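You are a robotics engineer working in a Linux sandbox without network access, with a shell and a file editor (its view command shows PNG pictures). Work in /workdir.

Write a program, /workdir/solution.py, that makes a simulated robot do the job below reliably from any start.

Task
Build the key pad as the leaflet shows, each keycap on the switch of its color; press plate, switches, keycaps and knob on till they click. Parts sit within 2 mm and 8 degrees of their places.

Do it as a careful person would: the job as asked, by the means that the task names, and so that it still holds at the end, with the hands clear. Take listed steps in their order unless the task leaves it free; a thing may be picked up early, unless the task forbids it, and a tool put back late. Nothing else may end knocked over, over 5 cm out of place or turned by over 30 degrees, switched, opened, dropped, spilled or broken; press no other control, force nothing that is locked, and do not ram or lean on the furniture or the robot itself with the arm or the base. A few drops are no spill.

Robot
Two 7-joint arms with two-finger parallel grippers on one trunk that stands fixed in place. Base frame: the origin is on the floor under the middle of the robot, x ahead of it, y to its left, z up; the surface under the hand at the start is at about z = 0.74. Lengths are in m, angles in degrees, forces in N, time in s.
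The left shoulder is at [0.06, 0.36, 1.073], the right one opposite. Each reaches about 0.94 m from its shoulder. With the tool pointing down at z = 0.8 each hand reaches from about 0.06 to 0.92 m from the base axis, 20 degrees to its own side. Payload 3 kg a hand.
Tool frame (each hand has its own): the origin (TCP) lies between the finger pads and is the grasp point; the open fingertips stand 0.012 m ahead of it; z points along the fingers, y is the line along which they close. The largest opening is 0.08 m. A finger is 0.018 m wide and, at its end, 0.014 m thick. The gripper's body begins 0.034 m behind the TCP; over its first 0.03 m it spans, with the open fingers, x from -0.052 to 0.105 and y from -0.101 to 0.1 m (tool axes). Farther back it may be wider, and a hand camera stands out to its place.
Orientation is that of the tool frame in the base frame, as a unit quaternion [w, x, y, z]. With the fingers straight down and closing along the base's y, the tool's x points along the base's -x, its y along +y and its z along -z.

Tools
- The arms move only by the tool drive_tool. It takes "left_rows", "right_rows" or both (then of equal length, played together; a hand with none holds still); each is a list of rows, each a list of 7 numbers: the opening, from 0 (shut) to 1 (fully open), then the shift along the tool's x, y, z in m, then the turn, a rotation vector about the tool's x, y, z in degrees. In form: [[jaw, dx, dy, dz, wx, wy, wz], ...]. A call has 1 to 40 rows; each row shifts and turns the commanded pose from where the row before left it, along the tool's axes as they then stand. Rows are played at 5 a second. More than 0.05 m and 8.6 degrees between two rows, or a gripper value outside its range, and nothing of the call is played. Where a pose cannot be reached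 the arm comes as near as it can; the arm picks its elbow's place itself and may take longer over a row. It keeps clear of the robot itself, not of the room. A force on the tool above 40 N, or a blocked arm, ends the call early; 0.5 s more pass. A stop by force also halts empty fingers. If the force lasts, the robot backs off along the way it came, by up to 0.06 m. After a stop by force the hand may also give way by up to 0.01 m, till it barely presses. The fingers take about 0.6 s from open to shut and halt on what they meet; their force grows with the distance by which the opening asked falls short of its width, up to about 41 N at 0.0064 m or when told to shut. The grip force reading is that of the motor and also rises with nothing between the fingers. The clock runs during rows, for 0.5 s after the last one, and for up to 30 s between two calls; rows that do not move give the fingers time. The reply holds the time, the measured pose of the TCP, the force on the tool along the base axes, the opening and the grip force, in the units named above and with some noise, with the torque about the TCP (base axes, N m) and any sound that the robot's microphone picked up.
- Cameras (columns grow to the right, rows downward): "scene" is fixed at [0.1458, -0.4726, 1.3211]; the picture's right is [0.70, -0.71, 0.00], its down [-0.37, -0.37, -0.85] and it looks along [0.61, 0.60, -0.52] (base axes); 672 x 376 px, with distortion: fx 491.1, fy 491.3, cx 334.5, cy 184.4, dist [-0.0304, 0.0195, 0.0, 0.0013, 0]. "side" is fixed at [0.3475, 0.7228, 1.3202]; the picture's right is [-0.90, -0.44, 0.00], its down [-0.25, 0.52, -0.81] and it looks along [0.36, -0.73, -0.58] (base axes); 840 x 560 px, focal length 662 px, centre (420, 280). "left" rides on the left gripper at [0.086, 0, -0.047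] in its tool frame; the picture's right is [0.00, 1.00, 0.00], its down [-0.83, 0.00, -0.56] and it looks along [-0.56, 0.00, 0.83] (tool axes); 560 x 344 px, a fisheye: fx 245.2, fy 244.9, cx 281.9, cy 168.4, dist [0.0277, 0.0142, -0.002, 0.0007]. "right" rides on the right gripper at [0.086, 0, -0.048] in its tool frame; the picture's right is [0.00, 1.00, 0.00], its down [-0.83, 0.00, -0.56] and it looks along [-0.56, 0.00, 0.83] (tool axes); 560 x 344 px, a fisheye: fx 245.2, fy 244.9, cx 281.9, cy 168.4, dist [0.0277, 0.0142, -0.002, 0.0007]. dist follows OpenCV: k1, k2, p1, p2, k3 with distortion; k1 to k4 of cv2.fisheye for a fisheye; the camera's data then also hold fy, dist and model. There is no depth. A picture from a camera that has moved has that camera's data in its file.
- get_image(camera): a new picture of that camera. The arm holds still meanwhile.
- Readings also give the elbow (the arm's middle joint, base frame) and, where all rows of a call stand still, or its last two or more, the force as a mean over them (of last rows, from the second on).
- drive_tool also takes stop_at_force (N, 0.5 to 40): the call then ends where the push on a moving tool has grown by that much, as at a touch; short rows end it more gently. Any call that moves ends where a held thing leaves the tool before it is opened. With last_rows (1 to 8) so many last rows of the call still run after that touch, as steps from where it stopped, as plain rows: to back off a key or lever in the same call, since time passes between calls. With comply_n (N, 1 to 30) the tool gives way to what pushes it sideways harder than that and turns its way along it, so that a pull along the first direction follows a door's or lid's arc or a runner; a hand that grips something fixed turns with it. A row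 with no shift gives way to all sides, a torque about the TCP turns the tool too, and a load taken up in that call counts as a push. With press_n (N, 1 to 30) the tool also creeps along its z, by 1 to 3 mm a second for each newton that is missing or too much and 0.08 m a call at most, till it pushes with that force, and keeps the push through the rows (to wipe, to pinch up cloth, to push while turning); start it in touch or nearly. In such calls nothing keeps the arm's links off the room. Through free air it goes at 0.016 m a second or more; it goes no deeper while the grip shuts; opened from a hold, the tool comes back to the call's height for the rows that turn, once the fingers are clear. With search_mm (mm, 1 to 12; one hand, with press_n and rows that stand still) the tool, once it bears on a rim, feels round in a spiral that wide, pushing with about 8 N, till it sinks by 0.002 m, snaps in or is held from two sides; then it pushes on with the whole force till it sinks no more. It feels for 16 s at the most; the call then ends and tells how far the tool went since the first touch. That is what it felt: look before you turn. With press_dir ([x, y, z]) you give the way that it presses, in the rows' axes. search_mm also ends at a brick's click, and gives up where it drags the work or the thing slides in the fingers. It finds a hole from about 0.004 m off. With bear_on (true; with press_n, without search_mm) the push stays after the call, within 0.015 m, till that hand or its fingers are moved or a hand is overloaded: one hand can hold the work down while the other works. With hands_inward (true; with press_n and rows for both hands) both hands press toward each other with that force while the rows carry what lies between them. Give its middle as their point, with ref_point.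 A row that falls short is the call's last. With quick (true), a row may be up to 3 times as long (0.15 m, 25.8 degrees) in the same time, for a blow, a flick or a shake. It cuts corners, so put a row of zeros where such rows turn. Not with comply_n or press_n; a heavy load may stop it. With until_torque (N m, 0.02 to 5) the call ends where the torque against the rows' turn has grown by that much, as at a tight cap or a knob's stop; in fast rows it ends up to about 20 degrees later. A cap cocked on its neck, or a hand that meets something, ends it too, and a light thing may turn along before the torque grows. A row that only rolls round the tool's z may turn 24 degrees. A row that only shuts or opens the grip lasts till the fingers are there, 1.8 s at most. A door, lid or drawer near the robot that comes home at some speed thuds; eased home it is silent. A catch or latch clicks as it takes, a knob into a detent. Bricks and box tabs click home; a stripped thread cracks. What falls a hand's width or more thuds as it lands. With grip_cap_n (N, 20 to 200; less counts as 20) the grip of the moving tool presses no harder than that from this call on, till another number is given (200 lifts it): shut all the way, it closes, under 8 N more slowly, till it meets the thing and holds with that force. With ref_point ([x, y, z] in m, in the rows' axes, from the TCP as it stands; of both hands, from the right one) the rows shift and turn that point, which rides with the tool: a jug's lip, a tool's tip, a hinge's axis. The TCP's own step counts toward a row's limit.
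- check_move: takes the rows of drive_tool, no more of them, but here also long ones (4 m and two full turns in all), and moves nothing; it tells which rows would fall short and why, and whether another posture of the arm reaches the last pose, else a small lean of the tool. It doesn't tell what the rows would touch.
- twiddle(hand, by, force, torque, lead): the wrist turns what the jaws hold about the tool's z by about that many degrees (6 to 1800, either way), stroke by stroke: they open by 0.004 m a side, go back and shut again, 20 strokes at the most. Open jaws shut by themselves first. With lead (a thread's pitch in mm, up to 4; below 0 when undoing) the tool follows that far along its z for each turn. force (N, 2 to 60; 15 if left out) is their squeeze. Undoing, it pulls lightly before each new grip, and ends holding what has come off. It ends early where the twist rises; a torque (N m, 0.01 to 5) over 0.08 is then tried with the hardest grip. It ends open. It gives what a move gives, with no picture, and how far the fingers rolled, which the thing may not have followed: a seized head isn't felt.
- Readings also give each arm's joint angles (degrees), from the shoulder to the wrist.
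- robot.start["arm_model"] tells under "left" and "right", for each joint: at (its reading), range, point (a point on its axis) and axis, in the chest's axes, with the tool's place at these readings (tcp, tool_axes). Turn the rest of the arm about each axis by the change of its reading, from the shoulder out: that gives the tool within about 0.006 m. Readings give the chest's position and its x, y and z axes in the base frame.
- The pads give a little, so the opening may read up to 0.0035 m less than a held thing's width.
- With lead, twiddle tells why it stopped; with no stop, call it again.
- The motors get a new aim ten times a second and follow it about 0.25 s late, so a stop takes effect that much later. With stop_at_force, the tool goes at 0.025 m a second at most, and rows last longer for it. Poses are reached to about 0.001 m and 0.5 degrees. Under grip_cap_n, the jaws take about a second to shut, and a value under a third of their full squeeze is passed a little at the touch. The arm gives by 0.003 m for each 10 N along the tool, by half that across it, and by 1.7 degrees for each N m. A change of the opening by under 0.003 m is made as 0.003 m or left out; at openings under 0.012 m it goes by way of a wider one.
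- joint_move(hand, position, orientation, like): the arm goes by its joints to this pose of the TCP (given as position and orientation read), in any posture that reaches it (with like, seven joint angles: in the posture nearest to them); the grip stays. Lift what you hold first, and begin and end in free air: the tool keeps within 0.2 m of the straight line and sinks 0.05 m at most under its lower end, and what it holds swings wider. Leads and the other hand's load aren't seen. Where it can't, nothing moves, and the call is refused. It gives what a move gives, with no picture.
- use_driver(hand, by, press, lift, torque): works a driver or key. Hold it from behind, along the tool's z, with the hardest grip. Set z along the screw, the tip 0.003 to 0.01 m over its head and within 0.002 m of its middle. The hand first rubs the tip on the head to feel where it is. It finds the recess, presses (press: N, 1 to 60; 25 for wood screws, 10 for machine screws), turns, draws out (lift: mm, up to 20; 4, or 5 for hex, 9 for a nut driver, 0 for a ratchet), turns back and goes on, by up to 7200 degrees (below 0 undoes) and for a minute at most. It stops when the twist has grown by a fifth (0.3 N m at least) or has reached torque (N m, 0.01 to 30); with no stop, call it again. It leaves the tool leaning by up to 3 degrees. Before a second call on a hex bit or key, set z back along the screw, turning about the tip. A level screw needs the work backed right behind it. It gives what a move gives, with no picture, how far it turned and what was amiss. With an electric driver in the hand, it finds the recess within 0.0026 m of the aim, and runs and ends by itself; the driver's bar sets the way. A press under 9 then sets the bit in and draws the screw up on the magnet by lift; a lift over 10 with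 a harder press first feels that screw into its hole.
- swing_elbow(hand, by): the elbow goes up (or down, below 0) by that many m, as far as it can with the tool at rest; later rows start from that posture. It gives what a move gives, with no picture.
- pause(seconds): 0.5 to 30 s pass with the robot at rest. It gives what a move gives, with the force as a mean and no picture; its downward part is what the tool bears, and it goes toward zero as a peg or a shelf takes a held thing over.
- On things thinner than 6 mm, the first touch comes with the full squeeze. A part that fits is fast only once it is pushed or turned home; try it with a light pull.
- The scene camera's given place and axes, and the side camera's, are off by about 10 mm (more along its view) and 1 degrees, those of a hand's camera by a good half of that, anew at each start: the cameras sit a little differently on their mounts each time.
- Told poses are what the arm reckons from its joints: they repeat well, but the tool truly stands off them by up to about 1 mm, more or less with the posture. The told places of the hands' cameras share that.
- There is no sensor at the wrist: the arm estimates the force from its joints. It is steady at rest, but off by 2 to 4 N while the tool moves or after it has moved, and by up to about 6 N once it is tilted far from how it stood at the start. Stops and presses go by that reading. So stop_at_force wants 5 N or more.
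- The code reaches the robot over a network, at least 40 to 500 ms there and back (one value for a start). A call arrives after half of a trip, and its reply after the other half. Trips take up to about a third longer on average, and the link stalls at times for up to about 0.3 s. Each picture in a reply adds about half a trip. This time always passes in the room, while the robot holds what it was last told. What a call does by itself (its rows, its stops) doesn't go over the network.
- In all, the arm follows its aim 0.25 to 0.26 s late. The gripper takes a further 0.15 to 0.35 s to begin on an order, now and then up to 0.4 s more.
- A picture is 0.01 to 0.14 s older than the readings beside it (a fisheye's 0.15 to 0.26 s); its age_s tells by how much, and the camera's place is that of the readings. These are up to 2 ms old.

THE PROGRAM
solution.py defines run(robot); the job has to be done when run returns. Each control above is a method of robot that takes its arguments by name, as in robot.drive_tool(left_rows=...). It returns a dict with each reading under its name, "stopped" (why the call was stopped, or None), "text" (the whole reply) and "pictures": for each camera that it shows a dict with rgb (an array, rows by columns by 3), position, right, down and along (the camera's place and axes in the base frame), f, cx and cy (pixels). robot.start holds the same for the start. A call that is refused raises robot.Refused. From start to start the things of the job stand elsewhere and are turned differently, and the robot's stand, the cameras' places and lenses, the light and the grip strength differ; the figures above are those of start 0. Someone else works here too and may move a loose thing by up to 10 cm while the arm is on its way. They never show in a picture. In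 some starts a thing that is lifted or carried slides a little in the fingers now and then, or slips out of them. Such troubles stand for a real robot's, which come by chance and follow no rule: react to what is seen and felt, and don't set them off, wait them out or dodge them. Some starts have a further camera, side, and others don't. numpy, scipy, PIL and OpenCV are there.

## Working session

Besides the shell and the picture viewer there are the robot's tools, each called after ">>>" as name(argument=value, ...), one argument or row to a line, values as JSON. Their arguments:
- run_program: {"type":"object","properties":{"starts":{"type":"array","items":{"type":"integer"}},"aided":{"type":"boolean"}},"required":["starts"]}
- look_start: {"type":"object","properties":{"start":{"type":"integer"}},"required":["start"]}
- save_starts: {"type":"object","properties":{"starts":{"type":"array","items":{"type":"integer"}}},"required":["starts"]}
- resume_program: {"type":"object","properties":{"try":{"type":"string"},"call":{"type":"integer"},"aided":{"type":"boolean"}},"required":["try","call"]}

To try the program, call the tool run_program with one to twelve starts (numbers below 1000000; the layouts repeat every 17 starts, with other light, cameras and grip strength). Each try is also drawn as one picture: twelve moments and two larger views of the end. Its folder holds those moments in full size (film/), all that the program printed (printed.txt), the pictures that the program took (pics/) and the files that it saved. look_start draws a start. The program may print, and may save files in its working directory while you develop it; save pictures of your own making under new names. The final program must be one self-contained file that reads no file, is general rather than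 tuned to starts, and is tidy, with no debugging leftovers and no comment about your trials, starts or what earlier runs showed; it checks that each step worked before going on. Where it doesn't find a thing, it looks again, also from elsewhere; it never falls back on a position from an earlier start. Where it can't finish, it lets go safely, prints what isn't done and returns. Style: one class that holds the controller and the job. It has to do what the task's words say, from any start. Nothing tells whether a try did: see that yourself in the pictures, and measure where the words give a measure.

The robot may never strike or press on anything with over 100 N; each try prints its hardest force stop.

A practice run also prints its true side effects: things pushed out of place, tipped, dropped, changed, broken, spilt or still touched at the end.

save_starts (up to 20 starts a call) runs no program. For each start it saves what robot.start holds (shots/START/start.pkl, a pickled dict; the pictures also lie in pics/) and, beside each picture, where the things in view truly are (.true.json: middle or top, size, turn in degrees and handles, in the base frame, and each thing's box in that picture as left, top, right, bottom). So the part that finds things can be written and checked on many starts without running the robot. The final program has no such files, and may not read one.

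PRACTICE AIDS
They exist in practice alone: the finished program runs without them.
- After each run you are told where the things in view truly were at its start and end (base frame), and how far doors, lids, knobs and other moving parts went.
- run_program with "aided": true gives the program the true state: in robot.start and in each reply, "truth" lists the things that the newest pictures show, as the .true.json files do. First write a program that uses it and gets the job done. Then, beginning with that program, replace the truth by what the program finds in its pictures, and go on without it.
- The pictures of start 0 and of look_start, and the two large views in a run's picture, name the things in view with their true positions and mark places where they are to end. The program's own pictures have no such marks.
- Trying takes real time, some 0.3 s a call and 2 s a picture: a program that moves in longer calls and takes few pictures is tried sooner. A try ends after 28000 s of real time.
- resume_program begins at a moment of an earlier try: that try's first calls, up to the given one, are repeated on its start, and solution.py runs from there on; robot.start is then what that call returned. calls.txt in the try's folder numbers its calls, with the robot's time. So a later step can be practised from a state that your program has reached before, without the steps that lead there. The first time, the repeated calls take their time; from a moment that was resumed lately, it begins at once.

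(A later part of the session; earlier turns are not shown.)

```bash
cd /workdir && cat src/b_search.py src/c_parts.py src/d_space.py
```

```text
# ---------------------------------------------------------------------------- searching the table

def feature(view, name):
    """A picture of one quality, on a scale on which steps compare across lighting."""
    if name not in view.features:
        red, green, blue = np.log(cv2.GaussianBlur(view.light, (0, 0), 0.8) + 0.01).transpose(2, 0, 1)
        shade = np.log(view.light.mean(2) + 0.01)
        view.features.update(shade=shade, greenish=green - red, warm=cv2.dilate(red - blue, np.ones((3, 3))),
                             vivid=np.ptp([red, green, blue], axis=0),
                             lines=cv2.dilate(shade, np.ones((3, 3))))
    return view.features[name]


def on_leaflet(points):
    """Points of the pad (mm) where the leaflet's view from above shows them, in the leaflet's frame."""
    across, up = 100 + 0.92 * points[:, 0] / MM, 46 + 0.92 * points[:, 1] / MM
    return np.c_[across, up * np.sin(LEAFLET_LEAN), up * np.cos(LEAFLET_LEAN)] * MM


def probes_of(kind):
    """What marks a body: a list of (feature, step, points where it is higher, points where it is lower)."""
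    def border(width, depth, count, gap, z=0):
        points, normals = square(0 * UP, width, depth, z, count, 0.75)
        return points - normals * gap * MM, points + normals * gap * MM

    if kind == "plate":
        holes = np.vstack([KEYS, SHAFT])
        return [("shade", 0.7, np.vstack([holes + [13 * MM, 0, 0], holes - [13 * MM, 0, 0]]), np.vstack([holes, holes])),
                ("shade", 0.3, *border(132, 58, 3, 5))]
    if kind == "board":
        lines, ways = join([square(key, 12, 12, 0, 1, 0) for key in KEYS])
        encoder, out = square(SHAFT, 8, 8, 6, 1, 0)
        return [("lines", 0.6, lines, lines + ways * 7 * MM), ("lines", 0.6, lines, lines - ways * 6 * MM),
                ("lines", 0.6, encoder, encoder * [1, 1, 0] + out * [12 * MM, 15 * MM, 0])]
    if kind == "base":
        beside = np.vstack([POSTS * [0.7, 1, 1], POSTS * [1, 0, 1]]) + 14 * MM * UP
        return [("shade", 0.6, *border(146, 74, 4, 6, 12)[::-1]),
                ("warm", 0.7, np.tile(POSTS, (2, 1)) + 18 * MM * UP, beside)]
    if kind == "tray":
        return [("greenish", 0.15, *border(*TRAY_SHAPE[:2], 6, 7, 8)[::-1])]
    frame = border(140, 68, 3, 0)[0]
    return [("shade", 0.7, on_leaflet(border(140, 68, 3, 9)[1]), on_leaflet(frame)),
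            ("vivid", 0.6, on_leaflet(KEYS), on_leaflet(KEYS * [0, 1, 0] + [36 * MM, 0, 0])),
            ("vivid", 0.6, on_leaflet(KEYS), on_leaflet(KEYS * [1, 0, 0]))]


def search(kind, view, middle, span, cell, count=1):
    """The best matches of a level body whose origin lies within 'span' of a point, at its height."""
    probes = probes_of(kind)
    pad = int(max(norm(points).max() for probe in probes for points in probe[2:]) / cell) + 2
    nx, ny = (2 * np.array(span) / cell).astype(int) + 1
    corner = np.array(middle) - [*span, 0]
    grid = np.dstack([*np.meshgrid(np.arange(-pad, nx + pad), np.arange(-pad, ny + pad), indexing="ij"),
                      np.zeros((nx + 2 * pad, ny + 2 * pad))]) * cell + corner
    maps = {}

    def shifted(name, point):
        level = round(point[2] / (2 * MM))
        if (name, level) not in maps:
            uv = project(view, grid + level * 2 * MM * UP)
            maps[name, level] = np.where(in_picture(view, uv), sample(feature(view, name), uv), np.nan)
        i, j = np.round(point[:2] / cell).astype(int) + pad
        return maps[name, level][i:i + nx, j:j + ny]

    best, yaws = np.full((nx, ny), -1.0), np.zeros((nx, ny))
    for yaw in range(0, 180 if kind in ("base", "tray") else 360, 4):
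        R, score = rot("z", yaw), 1.0
        for name, step, highs, lows in probes:
            total = sum(np.fmax(np.tanh((shifted(name, a) - shifted(name, b)) / step), -0.2)
                        for a, b in zip(highs @ R.T, lows @ R.T))
            score = score * np.maximum(total / len(highs), 0)
        yaws[score > best], best = yaw, np.maximum(best, score)
    found = []
    for _ in range(count):
        i, j = np.unravel_index(cv2.GaussianBlur(best, (0, 0), 0.8).argmax(), best.shape)
        found.append(body(kind, corner + [i * cell, j * cell, 0], rot("z", yaws[i, j])))
        found[-1].score = best[i, j] ** (1 / len(probes))
        cv2.circle(best, (int(j), int(i)), int((0.12 if kind == "tray" else 0.04) / cell), 0, -1)
    return found


def colours_on(leaflet, view):
    """The colours of the keys in the leaflet's view from above, or None if they aren't plain to see."""
    colours = []
    for key in KEYS:
        uv = project(view, on_leaflet(ring(key, 3, 0, 8)[0]) @ leaflet.R.T + leaflet.p)
        shares = {colour: np.median(sample(painted(view, colour), uv[None])) for colour in HUES}
        colours += [colour for colour in HUES if shares[colour] > 0.2 and in_picture(view, uv).all()]
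    return colours if sorted(colours) == sorted(HUES) else None


# ---------------------------------------------------------------------------- small parts

def heart(part):
    return part.p + part.R[:, 2] * HEART[part.kind]


def lay_out(view, middle, span, cell, others):
    """The pixels that show a level square round a point, and which of its cells are in sight."""
    steps = np.arange(-round(span / cell), round(span / cell) + 1) * cell
    grid = middle + np.dstack([*np.meshgrid(steps, steps), np.zeros((len(steps),) * 2)])
    uv, few = project(view, grid), grid[::3, ::3]
    behind = hidden(view.p, few.reshape(-1, 3), view.blocks + boxes_of(*others)).reshape(few.shape[:2])
    sight = in_picture(view, uv) & ~behind.repeat(3, 0).repeat(3, 1)[:len(steps), :len(steps)]
    return uv, sight & (grid[..., 2] < view.p[2] - 0.45 * norm(grid - view.p))


def evidence(view, colour, uv, close=False):
    """What speaks for a part: its colour (-1 to 1); for the knob, edges with twice their angle as the phase.

    In a close look the colour is judged by how the middle stands out from its surroundings.
    """
    if colour:
        vivid, least, weight = sample(painted(view, colour), uv), HUES[colour][2], 1
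        if close:
            rim = norm(np.dstack(np.indices(vivid.shape)) / len(vivid) - 0.5)
            inside, outside = np.percentile(vivid[rim < 0.13], 65), np.percentile(vivid[abs(rim - 0.3) < 0.05], 65)
            least, weight = min(least + 0.03, (inside + outside) / 2), np.clip((inside - outside) / 0.15, 0, 1)
        return np.clip((vivid - least) * 24, -1, 1) * weight
    gy, gx = np.gradient(sample(feature(view, "shade"), uv))
    tensor = cv2.GaussianBlur(np.dstack([gx * gx - gy * gy, 2 * gx * gy, gx * gx + gy * gy]), (0, 0), 0.7)
    plain = np.clip(-np.max([evidence(view, name, uv) for name in HUES], 0), 0, 1)
    return (tensor[..., 0] + 1j * tensor[..., 1]) / (tensor[..., 2] + 0.04 ** 2) * cv2.erode(plain, np.ones((3, 3)))


def correlate(image, kernel):
    return fftconvolve(image, kernel[::-1, ::-1].conj(), "same").real


def spots(colour, layouts, cell, count):
    """Where the views agree on a patch of a colour, or on the knob's top: a list of (cell, strength)."""
    steps = np.arange(-round(13 * MM / cell), round(13 * MM / cell) + 1) * cell / MM
    offsets = steps + 1j * steps[:, None]
    kernel = np.exp(-(np.abs(offsets) / 7.5) ** 3 if colour
                    else 2j * np.angle(offsets) - (np.abs(offsets) - KNOB_SHAPE[0]) ** 2)
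    kernel /= np.abs(kernel).sum()
    total = sum(correlate(evidence(view, colour, uv) * sight, kernel) for view, uv, sight in layouts)
    seen = sum(correlate(sight * 1.0, np.abs(kernel)) for _, _, sight in layouts)
    score = (total + seen * bool(colour)) / (1 + bool(colour)) / np.maximum(seen, 1.7)
    found = []
    for _ in range(count):
        row, column = np.unravel_index(score.argmax(), score.shape)
        if score[row, column] > 0.3:
            found.append((np.array([column, row]) - len(score) // 2, score[row, column]))
        cv2.circle(score, (int(column), int(row)), int(13 * MM / cell), 0, -1)
    return found


def sketch(part, view, shadow, size):
    """How a part shows in the evidence; shadow maps points to the cells of a square of that size."""
    if part.kind == "knob":
        image = np.zeros((size, size), complex)
        points, tangents, _ = edges_of(part, view)["any"]
        a, b = (shadow(q @ part.R.T + part.p) for q in (points, points + tangents * MM))
        columns, rows = np.clip(np.round(a).astype(int), 0, size - 1).T
        image[rows, columns] = -np.exp(2j * np.arctan2(*(b - a).T[::-1])) * 10
        return image
    image, height = np.zeros((size, size), np.uint8), (view.p - part.p) @ part.R[:, 2] / MM
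    layers = [(taper, 255) for taper in TAPERS[part.kind]] + [(HOUSING, 0), (STEM, 0)] * (part.kind == "switch")
    for taper, paint in sorted(layers, key=lambda layer: -max(layer[0][2] - height, height - layer[0][3])):
        corners = shadow(taper_corners(*taper - np.array([0.6, 0.6, 0, 0])) @ part.R.T + part.p)
        cv2.fillConvexPoly(image, cv2.convexHull(np.round(corners * 16).astype(np.int32)), paint, cv2.LINE_8, 4)
    return image / 255


def attitudes(tilts):
    """The ways a square part can lie at some tilts."""
    return [rot("z", yaw) @ rot("y", tilt) for tilt in tilts for yaw in range(0, 360 if tilt % 180 else 90, 15)]


def identify(colour, spot, views, others):
    """The part of a colour (the knob, if None) that best explains the views round a spot."""
    cell, half = 0.6 * MM, 50
    looks = []
    for view in views:
        uv, sight = lay_out(view, spot, half * cell, cell, others)
        if sight[half - 15:half + 16, half - 15:half + 16].mean() > 0.6:
            looks.append((view, evidence(view, colour, uv, True) * sight))
    looks = sorted(looks, key=lambda look: norm(look[0].p - spot))[:4]
    if len(looks) < 2:
        return None
    shifts = np.array(list(product(range(-6, 7), range(-6, 7), range(-6, 7, 2)))) * MM

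    def shadow(view, points):
        rays = points - view.p
        return (view.p + rays * ((spot[2] - view.p[2]) / rays[:, 2:]) - spot)[:, :2] / cell + half

    def place(kind, R):
        part, total = body(kind, spot - R[:, 2] * HEART[kind], R, colour), 0
        for view, image in looks:
            kernel = sketch(part, view, lambda points: shadow(view, points) - 20, 61)
            total = total + sample(correlate(image, kernel), shadow(view, spot + shifts)[None])[0]
        part.p, part.match = part.p + shifts[total.argmax()], total.max()
        return part

    def refine(part):
        fit([part], [view for view, _ in looks], (2, 2, 2, 10, 10, 10), others, (4, 3, 2, 1.5))
        sketches = [sketch(part, view, lambda points: shadow(view, points), 2 * half + 1) for view, _ in looks]
        part.match = sum((image * drawn.conj()).real.sum() for (_, image), drawn in zip(looks, sketches))
        part.cover = part.match / sum(np.abs(drawn).sum() for drawn in sketches)
        return part

    kinds, tried = ("switch", "keycap") if colour else ("knob",), []
    for tilts in ((0, 180), (30, 65, 100, 135)) if colour else ((0,), (90,)):
        for kind in kinds:
            placings = sorted((place(kind, R) for R in attitudes(tilts)), key=lambda part: -part.match)
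            tried += [refine(next(part for part in placings if abs(tilt_of(part.R) - tilt) < 1)) for tilt in tilts]
    most = max(part.match for part in tried)
    return max(tried, key=lambda part: part.match / max(most, 1) + 0.5 * part.score + 0.06 * (tilt_of(part.R) < 20))


# ---------------------------------------------------------------------------- room to move

# The gripper's body, its camera, the flange and the last link (mm).
HAND_BULK = [((-52, -101, -110), (33, 101, -34)), ((33, -20, -100), (106, 20, -34)),
             slab(50, 90, -150, -105), slab(50, 50, -270, -150)]


def finger_boxes(tool, narrow, wide):
    """The room that the fingers take between two openings."""
    a, b = narrow / 2 / MM, wide / 2 / MM
    return [box(tool, (-w, s * (a + inner), z0), (w, s * (b + outer), z1)) for s in (-1, 1)
            for w, inner, outer, z0, z1 in ((9, 0, 14, -8, TIP / MM), (11, 4, 30, -40, -6))]


def clearance(boxes, obstacles, far=30 * MM):
    """The least gap between some boxes and a stack of others, below 0 where they overlap."""
    (pa, Ra, ha), (pb, Rb, hb) = stack(boxes), obstacles
    outside = np.abs(np.einsum("nmi,mij->nmj", pa[:, None] - pb, Rb)) - hb
    i, j = np.nonzero(norm(np.maximum(outside, 0)) - norm(ha)[:, None] < far)
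    if not len(i):
        return far
    a, b = Ra[i].transpose(0, 2, 1), Rb[j].transpose(0, 2, 1)
    axes = np.concatenate([a, b, np.cross(a[:, :, None], b[:, None]).reshape(-1, 9, 3)], 1)
    size = norm(axes)
    apart = (np.abs(axes @ (pa[i] - pb[j])[..., None]) - np.abs(axes @ Ra[i]) @ ha[i][..., None]
             - np.abs(axes @ Rb[j]) @ hb[j][..., None])[..., 0]
    return min(far, np.where(size > 0.02, apart / np.maximum(size, 0.02), -1).max(1).min())


def pointing(yaw, lean=(0, 0, 0)):
    """The tool's axes: down, turned by yaw (at 0 its camera is toward the robot), then leant."""
    return turn(lean) @ rot("z", yaw) @ TOOL_DOWN


def yaw_and_lean(R):
    axis = np.cross(-UP, R[:, 2])
    lean = unit(axis) * np.arctan2(norm(axis), -R[2, 2])
    return yaw_of(turn(-lean) @ R @ TOOL_DOWN), lean


def describe_arm(name, start):
    """An arm's measures, and the place of its camera in the tool's frame."""
    model = start["arm_model"][name]
    points = np.array(model["point"])
    chest = np.array(start["chest position"])
    back = (points[4] - model["tcp"]) @ np.array(model["tool_axes"][2])
    twist = np.sort(np.array(model["range"][6]) * -np.sign(np.dot(model["axis"][6], model["tool_axes"][2])))
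    return Record(name=name, shoulder=chest + points[1], upper=norm(points[3] - points[1]),
                  fore=norm(points[4] - points[3]), length=-back, twist=twist,
                  offset=np.sqrt(norm(points[4] - model["tcp"]) ** 2 - back ** 2),
                  side=np.sign(points[1][1]), mount=np.zeros(6), level=None, jaw=1.0, held=None, view=None)


def posture(arm, tool):
    """How the arm stands, elbow up, at a pose of the tool: stretch, twist of the last joint, links."""
    z = tool.R[:, 2]
    flange = tool.p - arm.length * z
    forearm = unit(flange - arm.shoulder)
    for _ in range(3):
        pivot = unit(np.cross(forearm, z))
        wrist = flange - arm.offset * np.cross(z, pivot)
        stretch = norm(wrist - arm.shoulder)
        line = (wrist - arm.shoulder) / stretch
        along = (stretch ** 2 + arm.upper ** 2 - arm.fore ** 2) / (2 * stretch)
        elbow = arm.shoulder + line * along + unit(UP - line * line[2]) * np.sqrt(max(arm.upper ** 2 - along ** 2, 0))
        forearm = unit(unit(wrist - elbow) - 0.2 * UP)
    middle = arm.twist.mean()
    twist = middle + wrap(-np.degrees(np.arctan2(*(pivot @ tool.R)[:2])) - middle)
    links = []
    for a, b, wide in ((elbow, wrist, 0.11), (arm.shoulder, elbow, 0.08)):
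        way = unit(b - a)
        across = unit(np.cross(UP, way))
        links.append(((a + b) / 2, np.array([way, across, np.cross(way, across)]).T,
                      np.array([norm(b - a) / 2 + 0.045, wide, 0.055])))
    return Record(stretch=stretch, twist=twist, links=links, wrist=wrist, elbow=elbow)


def between(arm, a, b, shift, angle):
    """Poses from one to another in bounded steps, turning the way that the last joint allows."""
    (yaw_a, lean_a), (yaw_b, lean_b) = yaw_and_lean(a.R), yaw_and_lean(b.R)
    twist = posture(arm, b).twist - posture(arm, a).twist
    swing = twist + wrap(yaw_b - yaw_a - twist)
    count = int(max(norm(b.p - a.p) / shift, np.hypot(swing, np.degrees(norm(lean_b - lean_a))) / angle)) + 1
    return [body("tool", a.p + s * (b.p - a.p), pointing(yaw_a + s * swing, lean_a + s * (lean_b - lean_a)))
            for s in np.arange(1, count + 1) / count]


def lowest(boxes):
    middles, R, half = stack(boxes)
    return (middles[:, 2] - (np.abs(R[:, 2]) * half).sum(1)).min()


def rightings(held):
    """The leans of the tool about its closing line, those first at which what it holds is most upright."""
    return sorted(range(LEANS[0], LEANS[1] + 1, 2), key=lambda lean: tilt_of(TOOL_DOWN @ rot("y", lean) @ held.R))


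def grips_of(part):
    """The ways to take a part, with their costs. With a square grip it can be put into its seat."""
    sizes, large, upright = FITS[part.kind], part.kind not in HEART, tilt_of(part.R) < 25
    swings = range(0, 360, 180 if large else 15 if part.kind == "knob" else 90)
    shifts = (0, 12, -12, 25, -25, 38, -38) if large else (0, 2, -2, 4, -4, 7, -7)
    skews = (0,) if not upright or part.kind == "knob" else (0, 6, -6, 12, -12, 18, -18) if large else (0, 18, -18, 35, -35)
    loose = sizes.depths[1:] if large else sizes.depths if upright else np.array([2.5, 1, -0.6]) * MM
    if upright and part.kind == "switch":
        loose = [3.3 * MM, *loose]
    grips = []
    for swing, skew, lean in product(swings, skews, (0, -8, 8, -15, 15, 22, 29, 36, *LEANS)):
        R = part.R @ rot("z", swing) @ TOOL_DOWN
        slant = 0 if upright else np.degrees(np.arcsin(abs(R[2, 1])))
        if slant > (8 if part.kind == "knob" else 46):
            continue
        R = (R if upright else pointing(heading(R[:, 1]) - 90)) @ rot("x" if large else "z", skew) @ rot("y", lean)
        up = part.R[:, 2] @ R
        pitch = np.degrees(np.arctan2(up[0], -up[2]))
        cost = (abs(skew) + slant) / 4 + (abs(lean) / 12 if upright else max(pitch - LEANS[1], LEANS[0] - pitch, 0) / 2)
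        width = sizes.width * (1 if part.kind == "knob" else np.abs(R[:, 1] @ part.R)[:2].sum())
        extra = abs(R[:, 2] @ part.R[:, 1]) * sizes.width / 2 if large else -upright * 9 * MM * np.tan(np.radians(abs(lean)))
        exact = sizes.depths if upright and lean == skew == 0 else []
        for (rank, depth), shift in product([*enumerate(exact), *enumerate(loose, len(exact))], shifts):
            middle = part.p + part.R[:, 2] * sizes.waist + shift * MM * (part.R if large else R)[:, 0]
            grips.append(Record(p=middle + R[:, 2] * (depth + extra - TIP), R=R, width=min(sizes.width, width), span=width,
                                middle=sizes.waist * UP, deeper=large * (sizes.depths[0] - depth),
                                square=rank < len(exact) and abs(shift) != 7,
                                cost=cost + rank + abs(shift) / (15 if large else 2)))
    for swing, lean in product(range(0, 360, 90), (0, -15, 15) if part.kind == "board" else ()):
        R, middle = part.R @ rot("z", swing) @ TOOL_DOWN @ rot("y", lean), SHAFT + 4 * MM * UP
        grips.append(Record(p=part.p + part.R @ middle + R[:, 2] * ((2 - abs(lean) / 7) * MM - TIP), R=R, width=14 * MM,
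                            span=14 * MM, middle=middle, deeper=0, square=False, cost=abs(lean) / 5))
    return grips


def gripped(part, tool, middle):
    """A part in the tool's frame, once the fingers have centred a point of it and turned its sides their way."""
    held = relative(part, tool)
    centred = (held.p + held.R @ middle) * [1, 0, 1]
    if part.kind != "knob":
        side = max((sign * axis for axis in held.R.T[:2] for sign in (1, -1)), key=lambda axis: axis[1])
        held.R = turn(unit(np.cross(side, [0, 1, 0])) * np.arccos(min(side[1], 1))) @ held.R
    held.p = centred - held.R @ middle
    return held


def has_room(part, obstacles):
    """Whether there is room for the fingers round a small part, or at the long edges of a large one."""
    R = rot("z", yaw_of(part.R))
    if part.kind in HEART:
        spaces = [(np.r_[heart(part)[:2], lowest(boxes_of(part)) + 17 * MM], R, np.array([27, 27, 15]) * MM)]
    else:
        spaces = [(part.p + (side * (29 * part.R[:, 1] + 12 * R[:, 1]) + 15 * UP) * MM, R, np.array([16, 12, 15]) * MM)
                  for side in (-1, 1)]
    return clearance(spaces, obstacles) > 0
```

```bash
cd /workdir && cat src/e_move.py src/f_look.py
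```

```text
# ---------------------------------------------------------------------------- the robot and its job

class KeyPadBuilder:
    """Controls the robot and builds the key pad. A step that goes wrong raises RuntimeError."""

    def __init__(self, robot):
        self.robot = robot
        self.readings = dict(robot.start)
        self.arms = [describe_arm(name, robot.start) for name in ("left", "right")]
        self.arm = self.builder = self.arms[0]
        self.things = {"table": body("table", TABLE * UP)}
        self.pad = "base"
        self.colours = []
        self.todo = ["the whole pad"]
        self.bad_grips, self.misses = [], 0
        self.clicks = 0
        self.chance = np.random.default_rng(0)

    # ------------------------------------------------------------------------ moving

    def tool(self):
        w, x, y, z = self.readings[self.arm.name + "_orientation"]
        return body("tool", self.readings[self.arm.name + "_position"], Rotation.from_quat([x, y, z, w]).as_matrix())

    def width(self):
        return self.readings[self.arm.name + "_gripper_width"]

    def force(self):
        name = self.arm.name
        return np.array(self.readings.get(name + "_mean force", self.readings[name + "_ft_force"]))

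    def call(self, control, **arguments):
        """Uses one of the robot's controls and counts the clicks that were heard."""
        reply = getattr(self.robot, control)(**arguments)
        self.clicks += sum(line.startswith("heard") and ("snap" in line or "click" in line)
                           for line in reply["text"].splitlines())
        return reply

    def play(self, poses, rest, **options):
        """Drives the hand through the poses, then rests for some rows; tells whether a force stopped it."""
        rows, last = [], self.tool()
        for pose in poses + [poses[-1] if poses else last] * rest:
            step = relative(pose, last)
            rows.append([self.arm.jaw, *step.p.tolist(), *np.degrees(turn_of(step.R)).tolist()])
            last = pose
        for first in range(0, len(rows), 40):
            self.readings = self.call("drive_tool", **{self.arm.name + "_rows": rows[first:first + 40]}, **options)
            stopped = self.readings["stopped"]
            if stopped and "left the tool" in stopped:
                self.note_loss()
            if stopped:
                return True
        return False

    def note_loss(self):
        """The held part has left the fingers: it is to be looked for under them."""
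        if self.arm.held:
            part = placed(self.arm.held, self.tool())
            self.things[part.name] = body(part.kind, [*part.p[:2], TABLE + 3 * MM], rot("z", yaw_of(part.R)), part.colour)
            self.arm.held = None
            raise RuntimeError(f"the {part.name} has slipped out of the fingers")

    def go(self, goal, step=10 * MM, rest=2, **options):
        """A short straight move. It is made in whole millimetres, as the arm rounds its aim to them."""
        start = self.tool()
        R = goal.R if norm(turn_of(start.R.T @ goal.R)) > 0.007 else start.R
        end = body("tool", start.p + np.round(goal.p - start.p, 3), R)
        return self.play(between(self.arm, start, end, step, 6), rest, **options)

    def shift(self, way, **options):
        tool = self.tool()
        return self.go(body("tool", tool.p + way, tool.R), **options)

    def settle(self, goal):
        """Comes as near to a pose as the arm can aim."""
        for _ in range(3):
            if self.go(goal, 5 * MM):
                raise RuntimeError("the hand has met something on its way")
            if np.abs(self.tool().p - goal.p).max() < 0.6 * MM:
                return

    def set_jaw(self, opening, rest=5):
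        self.arm.jaw = float(np.clip(opening / OPENING, 0, 1))
        self.play([], rest)

    def obstacles(self, *but):
        return stack(boxes_of(*(part for name, thing in self.things.items() if name not in but
                                for part in with_load(thing))))

    def in_reach(self, arm, pose, obstacles, stretch=STRETCH):
        """Whether an arm can take a pose, with its links and the gripper's body clear of everything."""
        stand = posture(arm, pose)
        return (stand.stretch < stretch and arm.twist[0] + 8 < stand.twist < arm.twist[1] - 8
                and clearance([box(pose, *corners) for corners in HAND_BULK] + stand.links, obstacles, 5 * MM) > 4 * MM)

    def held_boxes(self, pose):
        return boxes_of(placed(self.arm.held, pose)) if self.arm.held else []

    def front_boxes(self, pose, play):
        """The room that the fingers take if they open by some play, with what they hold."""
        return finger_boxes(pose, self.width(), self.width() + play) + self.held_boxes(pose)

    def is_free(self, pose, obstacles, stretch=STRETCH):
        """Whether the hand can pass a pose, with room to spare for its fingers and what they hold."""
        boxes = self.front_boxes(pose, max(self.arm.jaw * OPENING - self.width(), 0))
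        return (lowest(boxes) > TABLE + 25 * MM and clearance(boxes, obstacles, 8 * MM) > 7 * MM
                and self.in_reach(self.arm, pose, obstacles, stretch))

    def travel(self, goal, rest=4):
        """Goes up as far as is needed, across, and down to a pose."""
        arm, start, obstacles = self.arm, self.tool(), self.obstacles()
        for level in np.arange(min(start.p[2], goal.p[2]), PARK[2] + 0.05, 8 * MM):
            a, b = (body("tool", [*pose.p[:2], max(pose.p[2], level)], pose.R) for pose in (start, goal))
            if all(self.is_free(pose, obstacles, STRETCH + 0.012) for pose in between(arm, a, b, 10 * MM, 6)[::-1]):
                break
        else:
            raise RuntimeError("there is no free way for the hand")
        poses, step = [], (0.015 if arm.held else 0.035)
        for first, last in ((start, a), (a, b), (b, goal)):
            if norm(last.p - first.p) > 1e-4 or first is a:
                poses += between(arm, first, last, step, 7.5) + [last]
        if self.play(poses, rest - 1):
            raise RuntimeError("the hand has met something on its way")
        miss = relative(self.tool(), goal)
        if norm(miss.p) > 6 * MM or norm(turn_of(miss.R)) > 0.05:
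            raise RuntimeError("the hand has not reached its aim")

    def park(self):
        self.travel(body("tool", PARK * [1, self.arm.side, 1], TOOL_DOWN), rest=2)

    def use(self, arm):
        """Lets one arm work; the other one makes room."""
        if arm is not self.arm:
            self.park()
            self.arm = arm
            self.things["table"].p[2] = arm.level or TABLE

    # ------------------------------------------------------------------------ looking

    def hand_view(self, picture):
        view, tool = make_view(picture), self.tool()
        set_mount(view, self.arm.mount)
        view.tool, view.blocks = tool, blinds(tool, self.width()) + self.held_boxes(tool)
        self.arm.view = view
        return view

    def look(self):
        return self.hand_view(self.call("get_image", camera=self.arm.name)["pictures"][self.arm.name])

    def would_see(self, pose, points):
        """The share of the points that the hand's camera would show from a pose."""
        view = Record(**vars(self.arm.view))
        camera = placed(relative(body("camera", view.p, view.R), view.tool), pose)
        view.p, view.R = camera.p, camera.R
        blocks = blinds(pose, self.width()) + self.held_boxes(pose)
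        return np.mean(in_picture(view, project(view, points), 12) & ~hidden(view.p, points, blocks))

    def view(self, point, at, yaw=None, lean=(0, 0, 0)):
        """Takes a picture with a point at a place (mm) in the tool's frame, or as near to that as can be."""
        yaw = yaw_and_lean(self.tool().R)[0] if yaw is None else yaw
        obstacles, inward = self.obstacles(), unit((self.arm.shoulder - point) * [1, 1, 0])
        points = ring(point, 12, 0, 6)[0]
        changes = product((0, 15, -15, 30, -30, 60, -60, 90, -90, 135, -135, 180), (0, 10, 20, 40, 70), (0, 15, 30, 50, 80, 120))
        for swing, up, back in sorted(changes, key=lambda change: abs(change[0]) + change[1] * 1.5 + change[2] * 1.2):
            R = pointing(yaw + swing) @ turn(np.radians(lean))
            pose = body("tool", point - R @ np.array(at) * MM + (up * UP + back * inward) * MM, R)
            if self.is_free(pose, obstacles) and self.would_see(pose, points) == 1:
                self.travel(pose)
                return self.look()
        raise RuntimeError("there is no place to look from")

    def others(self, *but):
        """The things that can hide part of another."""
        return [part for name, thing in self.things.items() if name not in but and name != "table"
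                for part in with_load(thing) if part.kind not in HEART or part.score or part is not thing]

    def survey(self):
        """Finds the leaflet, the trays and the large parts in the first pictures."""
        pictures = self.robot.start["pictures"]
        views = [make_view(pictures[name]) for name in ("scene", "side") if name in pictures]
        for self.arm in self.arms:
            views.append(self.hand_view(pictures[self.arm.name]))
        for kind, level in LEVELS.items():
            self.things[kind] = max((search(kind, view, ROOM[0] + level * UP, *ROOM[1:])[0]
                                     for view in (views if kind == "leaflet" else views[-2:])), key=lambda m: m.score)
        self.builder, self.helper = sorted(self.arms, key=lambda arm: norm(arm.shoulder - self.things["base"].p))
        for arm in self.arms:
            tray = max(search("tray", arm.view, *ROOM, count=2), key=lambda tray: tray.p[1] * arm.side)
            self.things[arm.name + " tray"] = tray
        self.arm = self.helper
        self.use(self.builder)

    def match(self, name, view, span):
        """The pose of a large thing that lies within a span of where it was, or None."""
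        old = self.things[name]
        levels = TABLE + np.array([4, 16, 28, 40]) * MM if name in self.todo else old.p[2] + np.array([0, -12, 12]) * MM
        thing = max((search(old.kind, view, [*old.p[:2], level], (span, span), 2 * MM)[0] for level in levels),
                    key=lambda m: m.score)
        if old.kind == "base" and thing.R[:, 0] @ old.R[:, 0] < 0:
            thing.R = thing.R @ rot("z", 180)
        thing.load, likeness = old.load, thing.score
        lean = 6 if old.kind in ("board", "plate") else 1
        fit([thing], [view], (8, 8, 8, lean, lean, 4), self.others(name), (12, 8, 5, 3, 2))
        return thing if likeness > 0.5 and thing.score > 0.5 else None

    def track(self, name, views, slack=(3, 3, 2, 1, 1, 2)):
        """Refines the pose of a large thing; tells whether the views bear it out."""
        thing = copy(self.things[name])
        fit([thing], views, slack, self.others(name), (8, 5, 3, 2, 1.5))
        if thing.score < 0.62 or thing.edges < 20:
            return False
        self.things[name] = thing
        return True

    def sight(self, name, at, yaw):
        """Gets a large thing into view. If it isn't where it was, it is looked for from higher up."""
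        for height in (180, 300, 0):
            view = self.view(self.things[name].p, at, yaw)
            thing = self.match(name, view, 0.11)
            if thing and norm(thing.p - self.things[name].p) > 30 * MM:
                self.things[name] = thing
                view = self.view(thing.p, at, yaw)
                thing = self.match(name, view, 0.03)
            if thing:
                self.things[name] = thing
                return view
            if height:
                view = self.view(self.things[name].p, (20, at[1], height), yaw + height / 4)
                self.things[name] = self.match(name, view, height * MM) or self.things[name]
        raise RuntimeError(f"the {name} is not to be seen")

    def locate(self, name, yaw):
        """Measures the pose of a large thing from two sides."""
        views = [self.sight(name, (10, 35, 85), yaw)]
        views.append(self.view(self.things[name].p, (10, -35, 85), yaw))
        if not self.track(name, views, (3, 3, 3, 3, 3, 2)):
            raise RuntimeError(f"the views of the {name} don't agree")
        return views

    def calibrate(self, name):
        """Finds how the hand's camera sits on its mount, from views all round the plate or a tray."""
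        arm, height = self.arm, 75 if name == "plate" else 115
        arm.mount[:], yaw = 0, heading(self.things[name].p - arm.shoulder)
        views = [self.sight(name, (25, 0, height), yaw)]
        rough = self.things[name]
        for swing, aside, lean in ((20, 0, (0, 0, 0)), (75, 70, (0, 0, 0)), (75, -70, (0, 0, 0)), (110, 0, (18, 0, 0)),
                                   (180, -60, (0, 0, 0)), (180, 60, (0, 0, 0)), (140, 0, (-18, -15, 0))):
            views.append(self.view(rough.p, (25, aside, height), yaw - arm.side * swing, lean))
        for swing in (0, 90):
            thing, arm.mount[:] = body(rough.kind, rough.p, rough.R @ rot("z", swing)), 0
            for count in range(1, len(views) + 1):
                set_mount(views[count - 1], arm.mount)
                fit([thing], views[:count], (8, 8, 8, 3, 3, 4), self.others(name), (16, 12, 8, 5, 3, 2, 1.5), arm.mount)
            if thing.score > 0.85:
                self.things[name] = thing
                return views
        raise RuntimeError(f"the views of the {name} don't agree")

    def read_leaflet(self):
        """Learns from the leaflet which colour goes where."""
        for height, aside in ((110, 0), (150, 30), (90, -30)):
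            old = self.things["leaflet"]
            panel = old.p + old.R @ on_leaflet(np.zeros((1, 3)))[0]
            view = self.view(panel, (-20, aside, height), yaw_of(old.R) + 90)
            leaflet = search("leaflet", view, old.p, (0.11, 0.11), 2 * MM)[0]
            self.colours = colours_on(leaflet, view)
            if leaflet.score > 0.75 and self.colours:
                self.things["leaflet"] = leaflet
                self.track("leaflet", [view], (5, 5, 0.5, 0.1, 0.1, 3))
                return
        raise RuntimeError("the leaflet could not be read")

    def seeds(self, views, middle, span, large):
        """Places round a point where a small part may be, by colour (None for the knob)."""
        seeds, cell = {colour: [] for colour in [*HUES, None]}, 1.3 * MM
        for level in (10, 18, 26, 34, 44):
            centre = np.array([*middle[:2], self.things["table"].p[2] + level * MM])
            if level > 18 and all(norm(thing.p - centre) > span + 0.08 for thing in large if thing.kind in FITS or
                                  thing.kind == "base"):
                break
            layouts = [(view, *lay_out(view, centre, span, cell, large)) for view in views]
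            for colour in seeds:
                if colour or level > 10:
                    seeds[colour] += [(strength, centre + [*where * cell, 0 if colour else -8 * MM])
                                      for where, strength in spots(colour, layouts, cell, 4)]
        return {colour: [seed for _, seed in sorted(found, key=lambda spot: -spot[0])[:8]]
                for colour, found in seeds.items()}

    def scan(self, views, middle, span):
        """Notes the loose small parts that some views show round a point; gives their names."""
        for name, thing in self.things.items():
            if thing.kind == "tray" and norm(thing.p - middle) < span + 0.15:
                self.track(name, views, (4, 4, 0.5, 0.1, 0.1, 2))
        loose = [thing for thing in self.things.values() if thing.kind in HEART]
        fixed = self.others(*(thing.name for thing in loose))
        walls, found = stack(boxes_of(self.things["table"], *fixed)), {}
        taken = [part.name for part in fixed]
        fixed = [part for part in fixed if part.name != self.todo[0].replace("keycap", "switch")]
        for colour, seeds in self.seeds(views, middle, span, fixed).items():
            for seed in [heart(old) for old in loose if old.colour == colour and norm(old.p - middle) < span] + seeds:
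                known = [part for part in fixed + list(found.values()) if part.kind in HEART]
                if any(norm(seed - heart(part)) < 12 * MM for part in known if colour in (None, part.colour)):
                    continue
                part = identify(colour, seed, views, fixed + [part for part in found.values() if part.colour != colour])
                if (part and part.score > 0.5 and part.cover > 0.5 and part.name not in taken
                        and clearance(boxes_of(raised(part, 5 * MM)), walls) > -3 * MM
                        and part.score + part.cover > (found[part.name].worth if part.name in found else 1.15)):
                    part.worth, found[part.name] = part.score + part.cover, part
        for part in found.values():
            flat = body(part.kind, part.p, rot("z", yaw_of(part.R)), part.colour)
            fit([flat], views, (1, 1, 1, 0, 0, 3), fixed + [other for other in found.values() if other is not part], (3, 2, 1.5))
            if tilt_of(part.R) < 20 and flat.score > part.score - 0.12:
                part = flat
            self.things[part.name] = part
        return list(found)

    def inspect(self, name, yaw):
        """Looks closely at where a part is thought to be; gives the views if it is there."""
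        point = heart(self.things[name])
        views = [self.view(point, at, yaw) for at in ((50, 45, 50), (25, -40, 50))]
        if name not in self.scan(views, point, 55 * MM):
            return None
        return views if norm(heart(self.things[name]) - point) < 15 * MM else self.inspect(name, yaw)

    def hunt(self, name):
        """Looks for a small part: first round where it was, then all over the table."""
        start = self.things.get(name, self.things[self.helper.name + " tray"]).p * [1, 1, 0] + TABLE * UP
        places = [np.array([x, y, TABLE]) for x in (0.45, 0.64, 0.83) for y in np.arange(-0.5, 0.51, 0.2)]
        for place in [start] + sorted(places, key=lambda place: norm(place - start)):
            self.engage(min(self.arms, key=lambda arm: norm(arm.shoulder - place) - 0.08 * (arm is self.arm)))
            yaw = heading(place - self.arm.shoulder)
            try:
                views = [self.view(place, at, yaw + swing)
                         for at, swing in (((10, 50, 130), 0), ((10, -50, 130), 0), ((10, 0, 130), -90 * self.arm.side))]
            except RuntimeError:
                continue
            if name in self.scan(views, place, 0.17):
                return
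        raise RuntimeError(f"the {name} is not to be found")

    def engage(self, arm):
        """Lets an arm work; before its first task the helper gets to know its camera and the small parts."""
        self.use(arm)
        if arm.level is None:
            name = arm.name + " tray"
            views = self.calibrate(name)
            arm.level = self.things["table"].p[2] = self.things[name].p[2]
            self.scan(views, self.things[name].p, 0.2)
```

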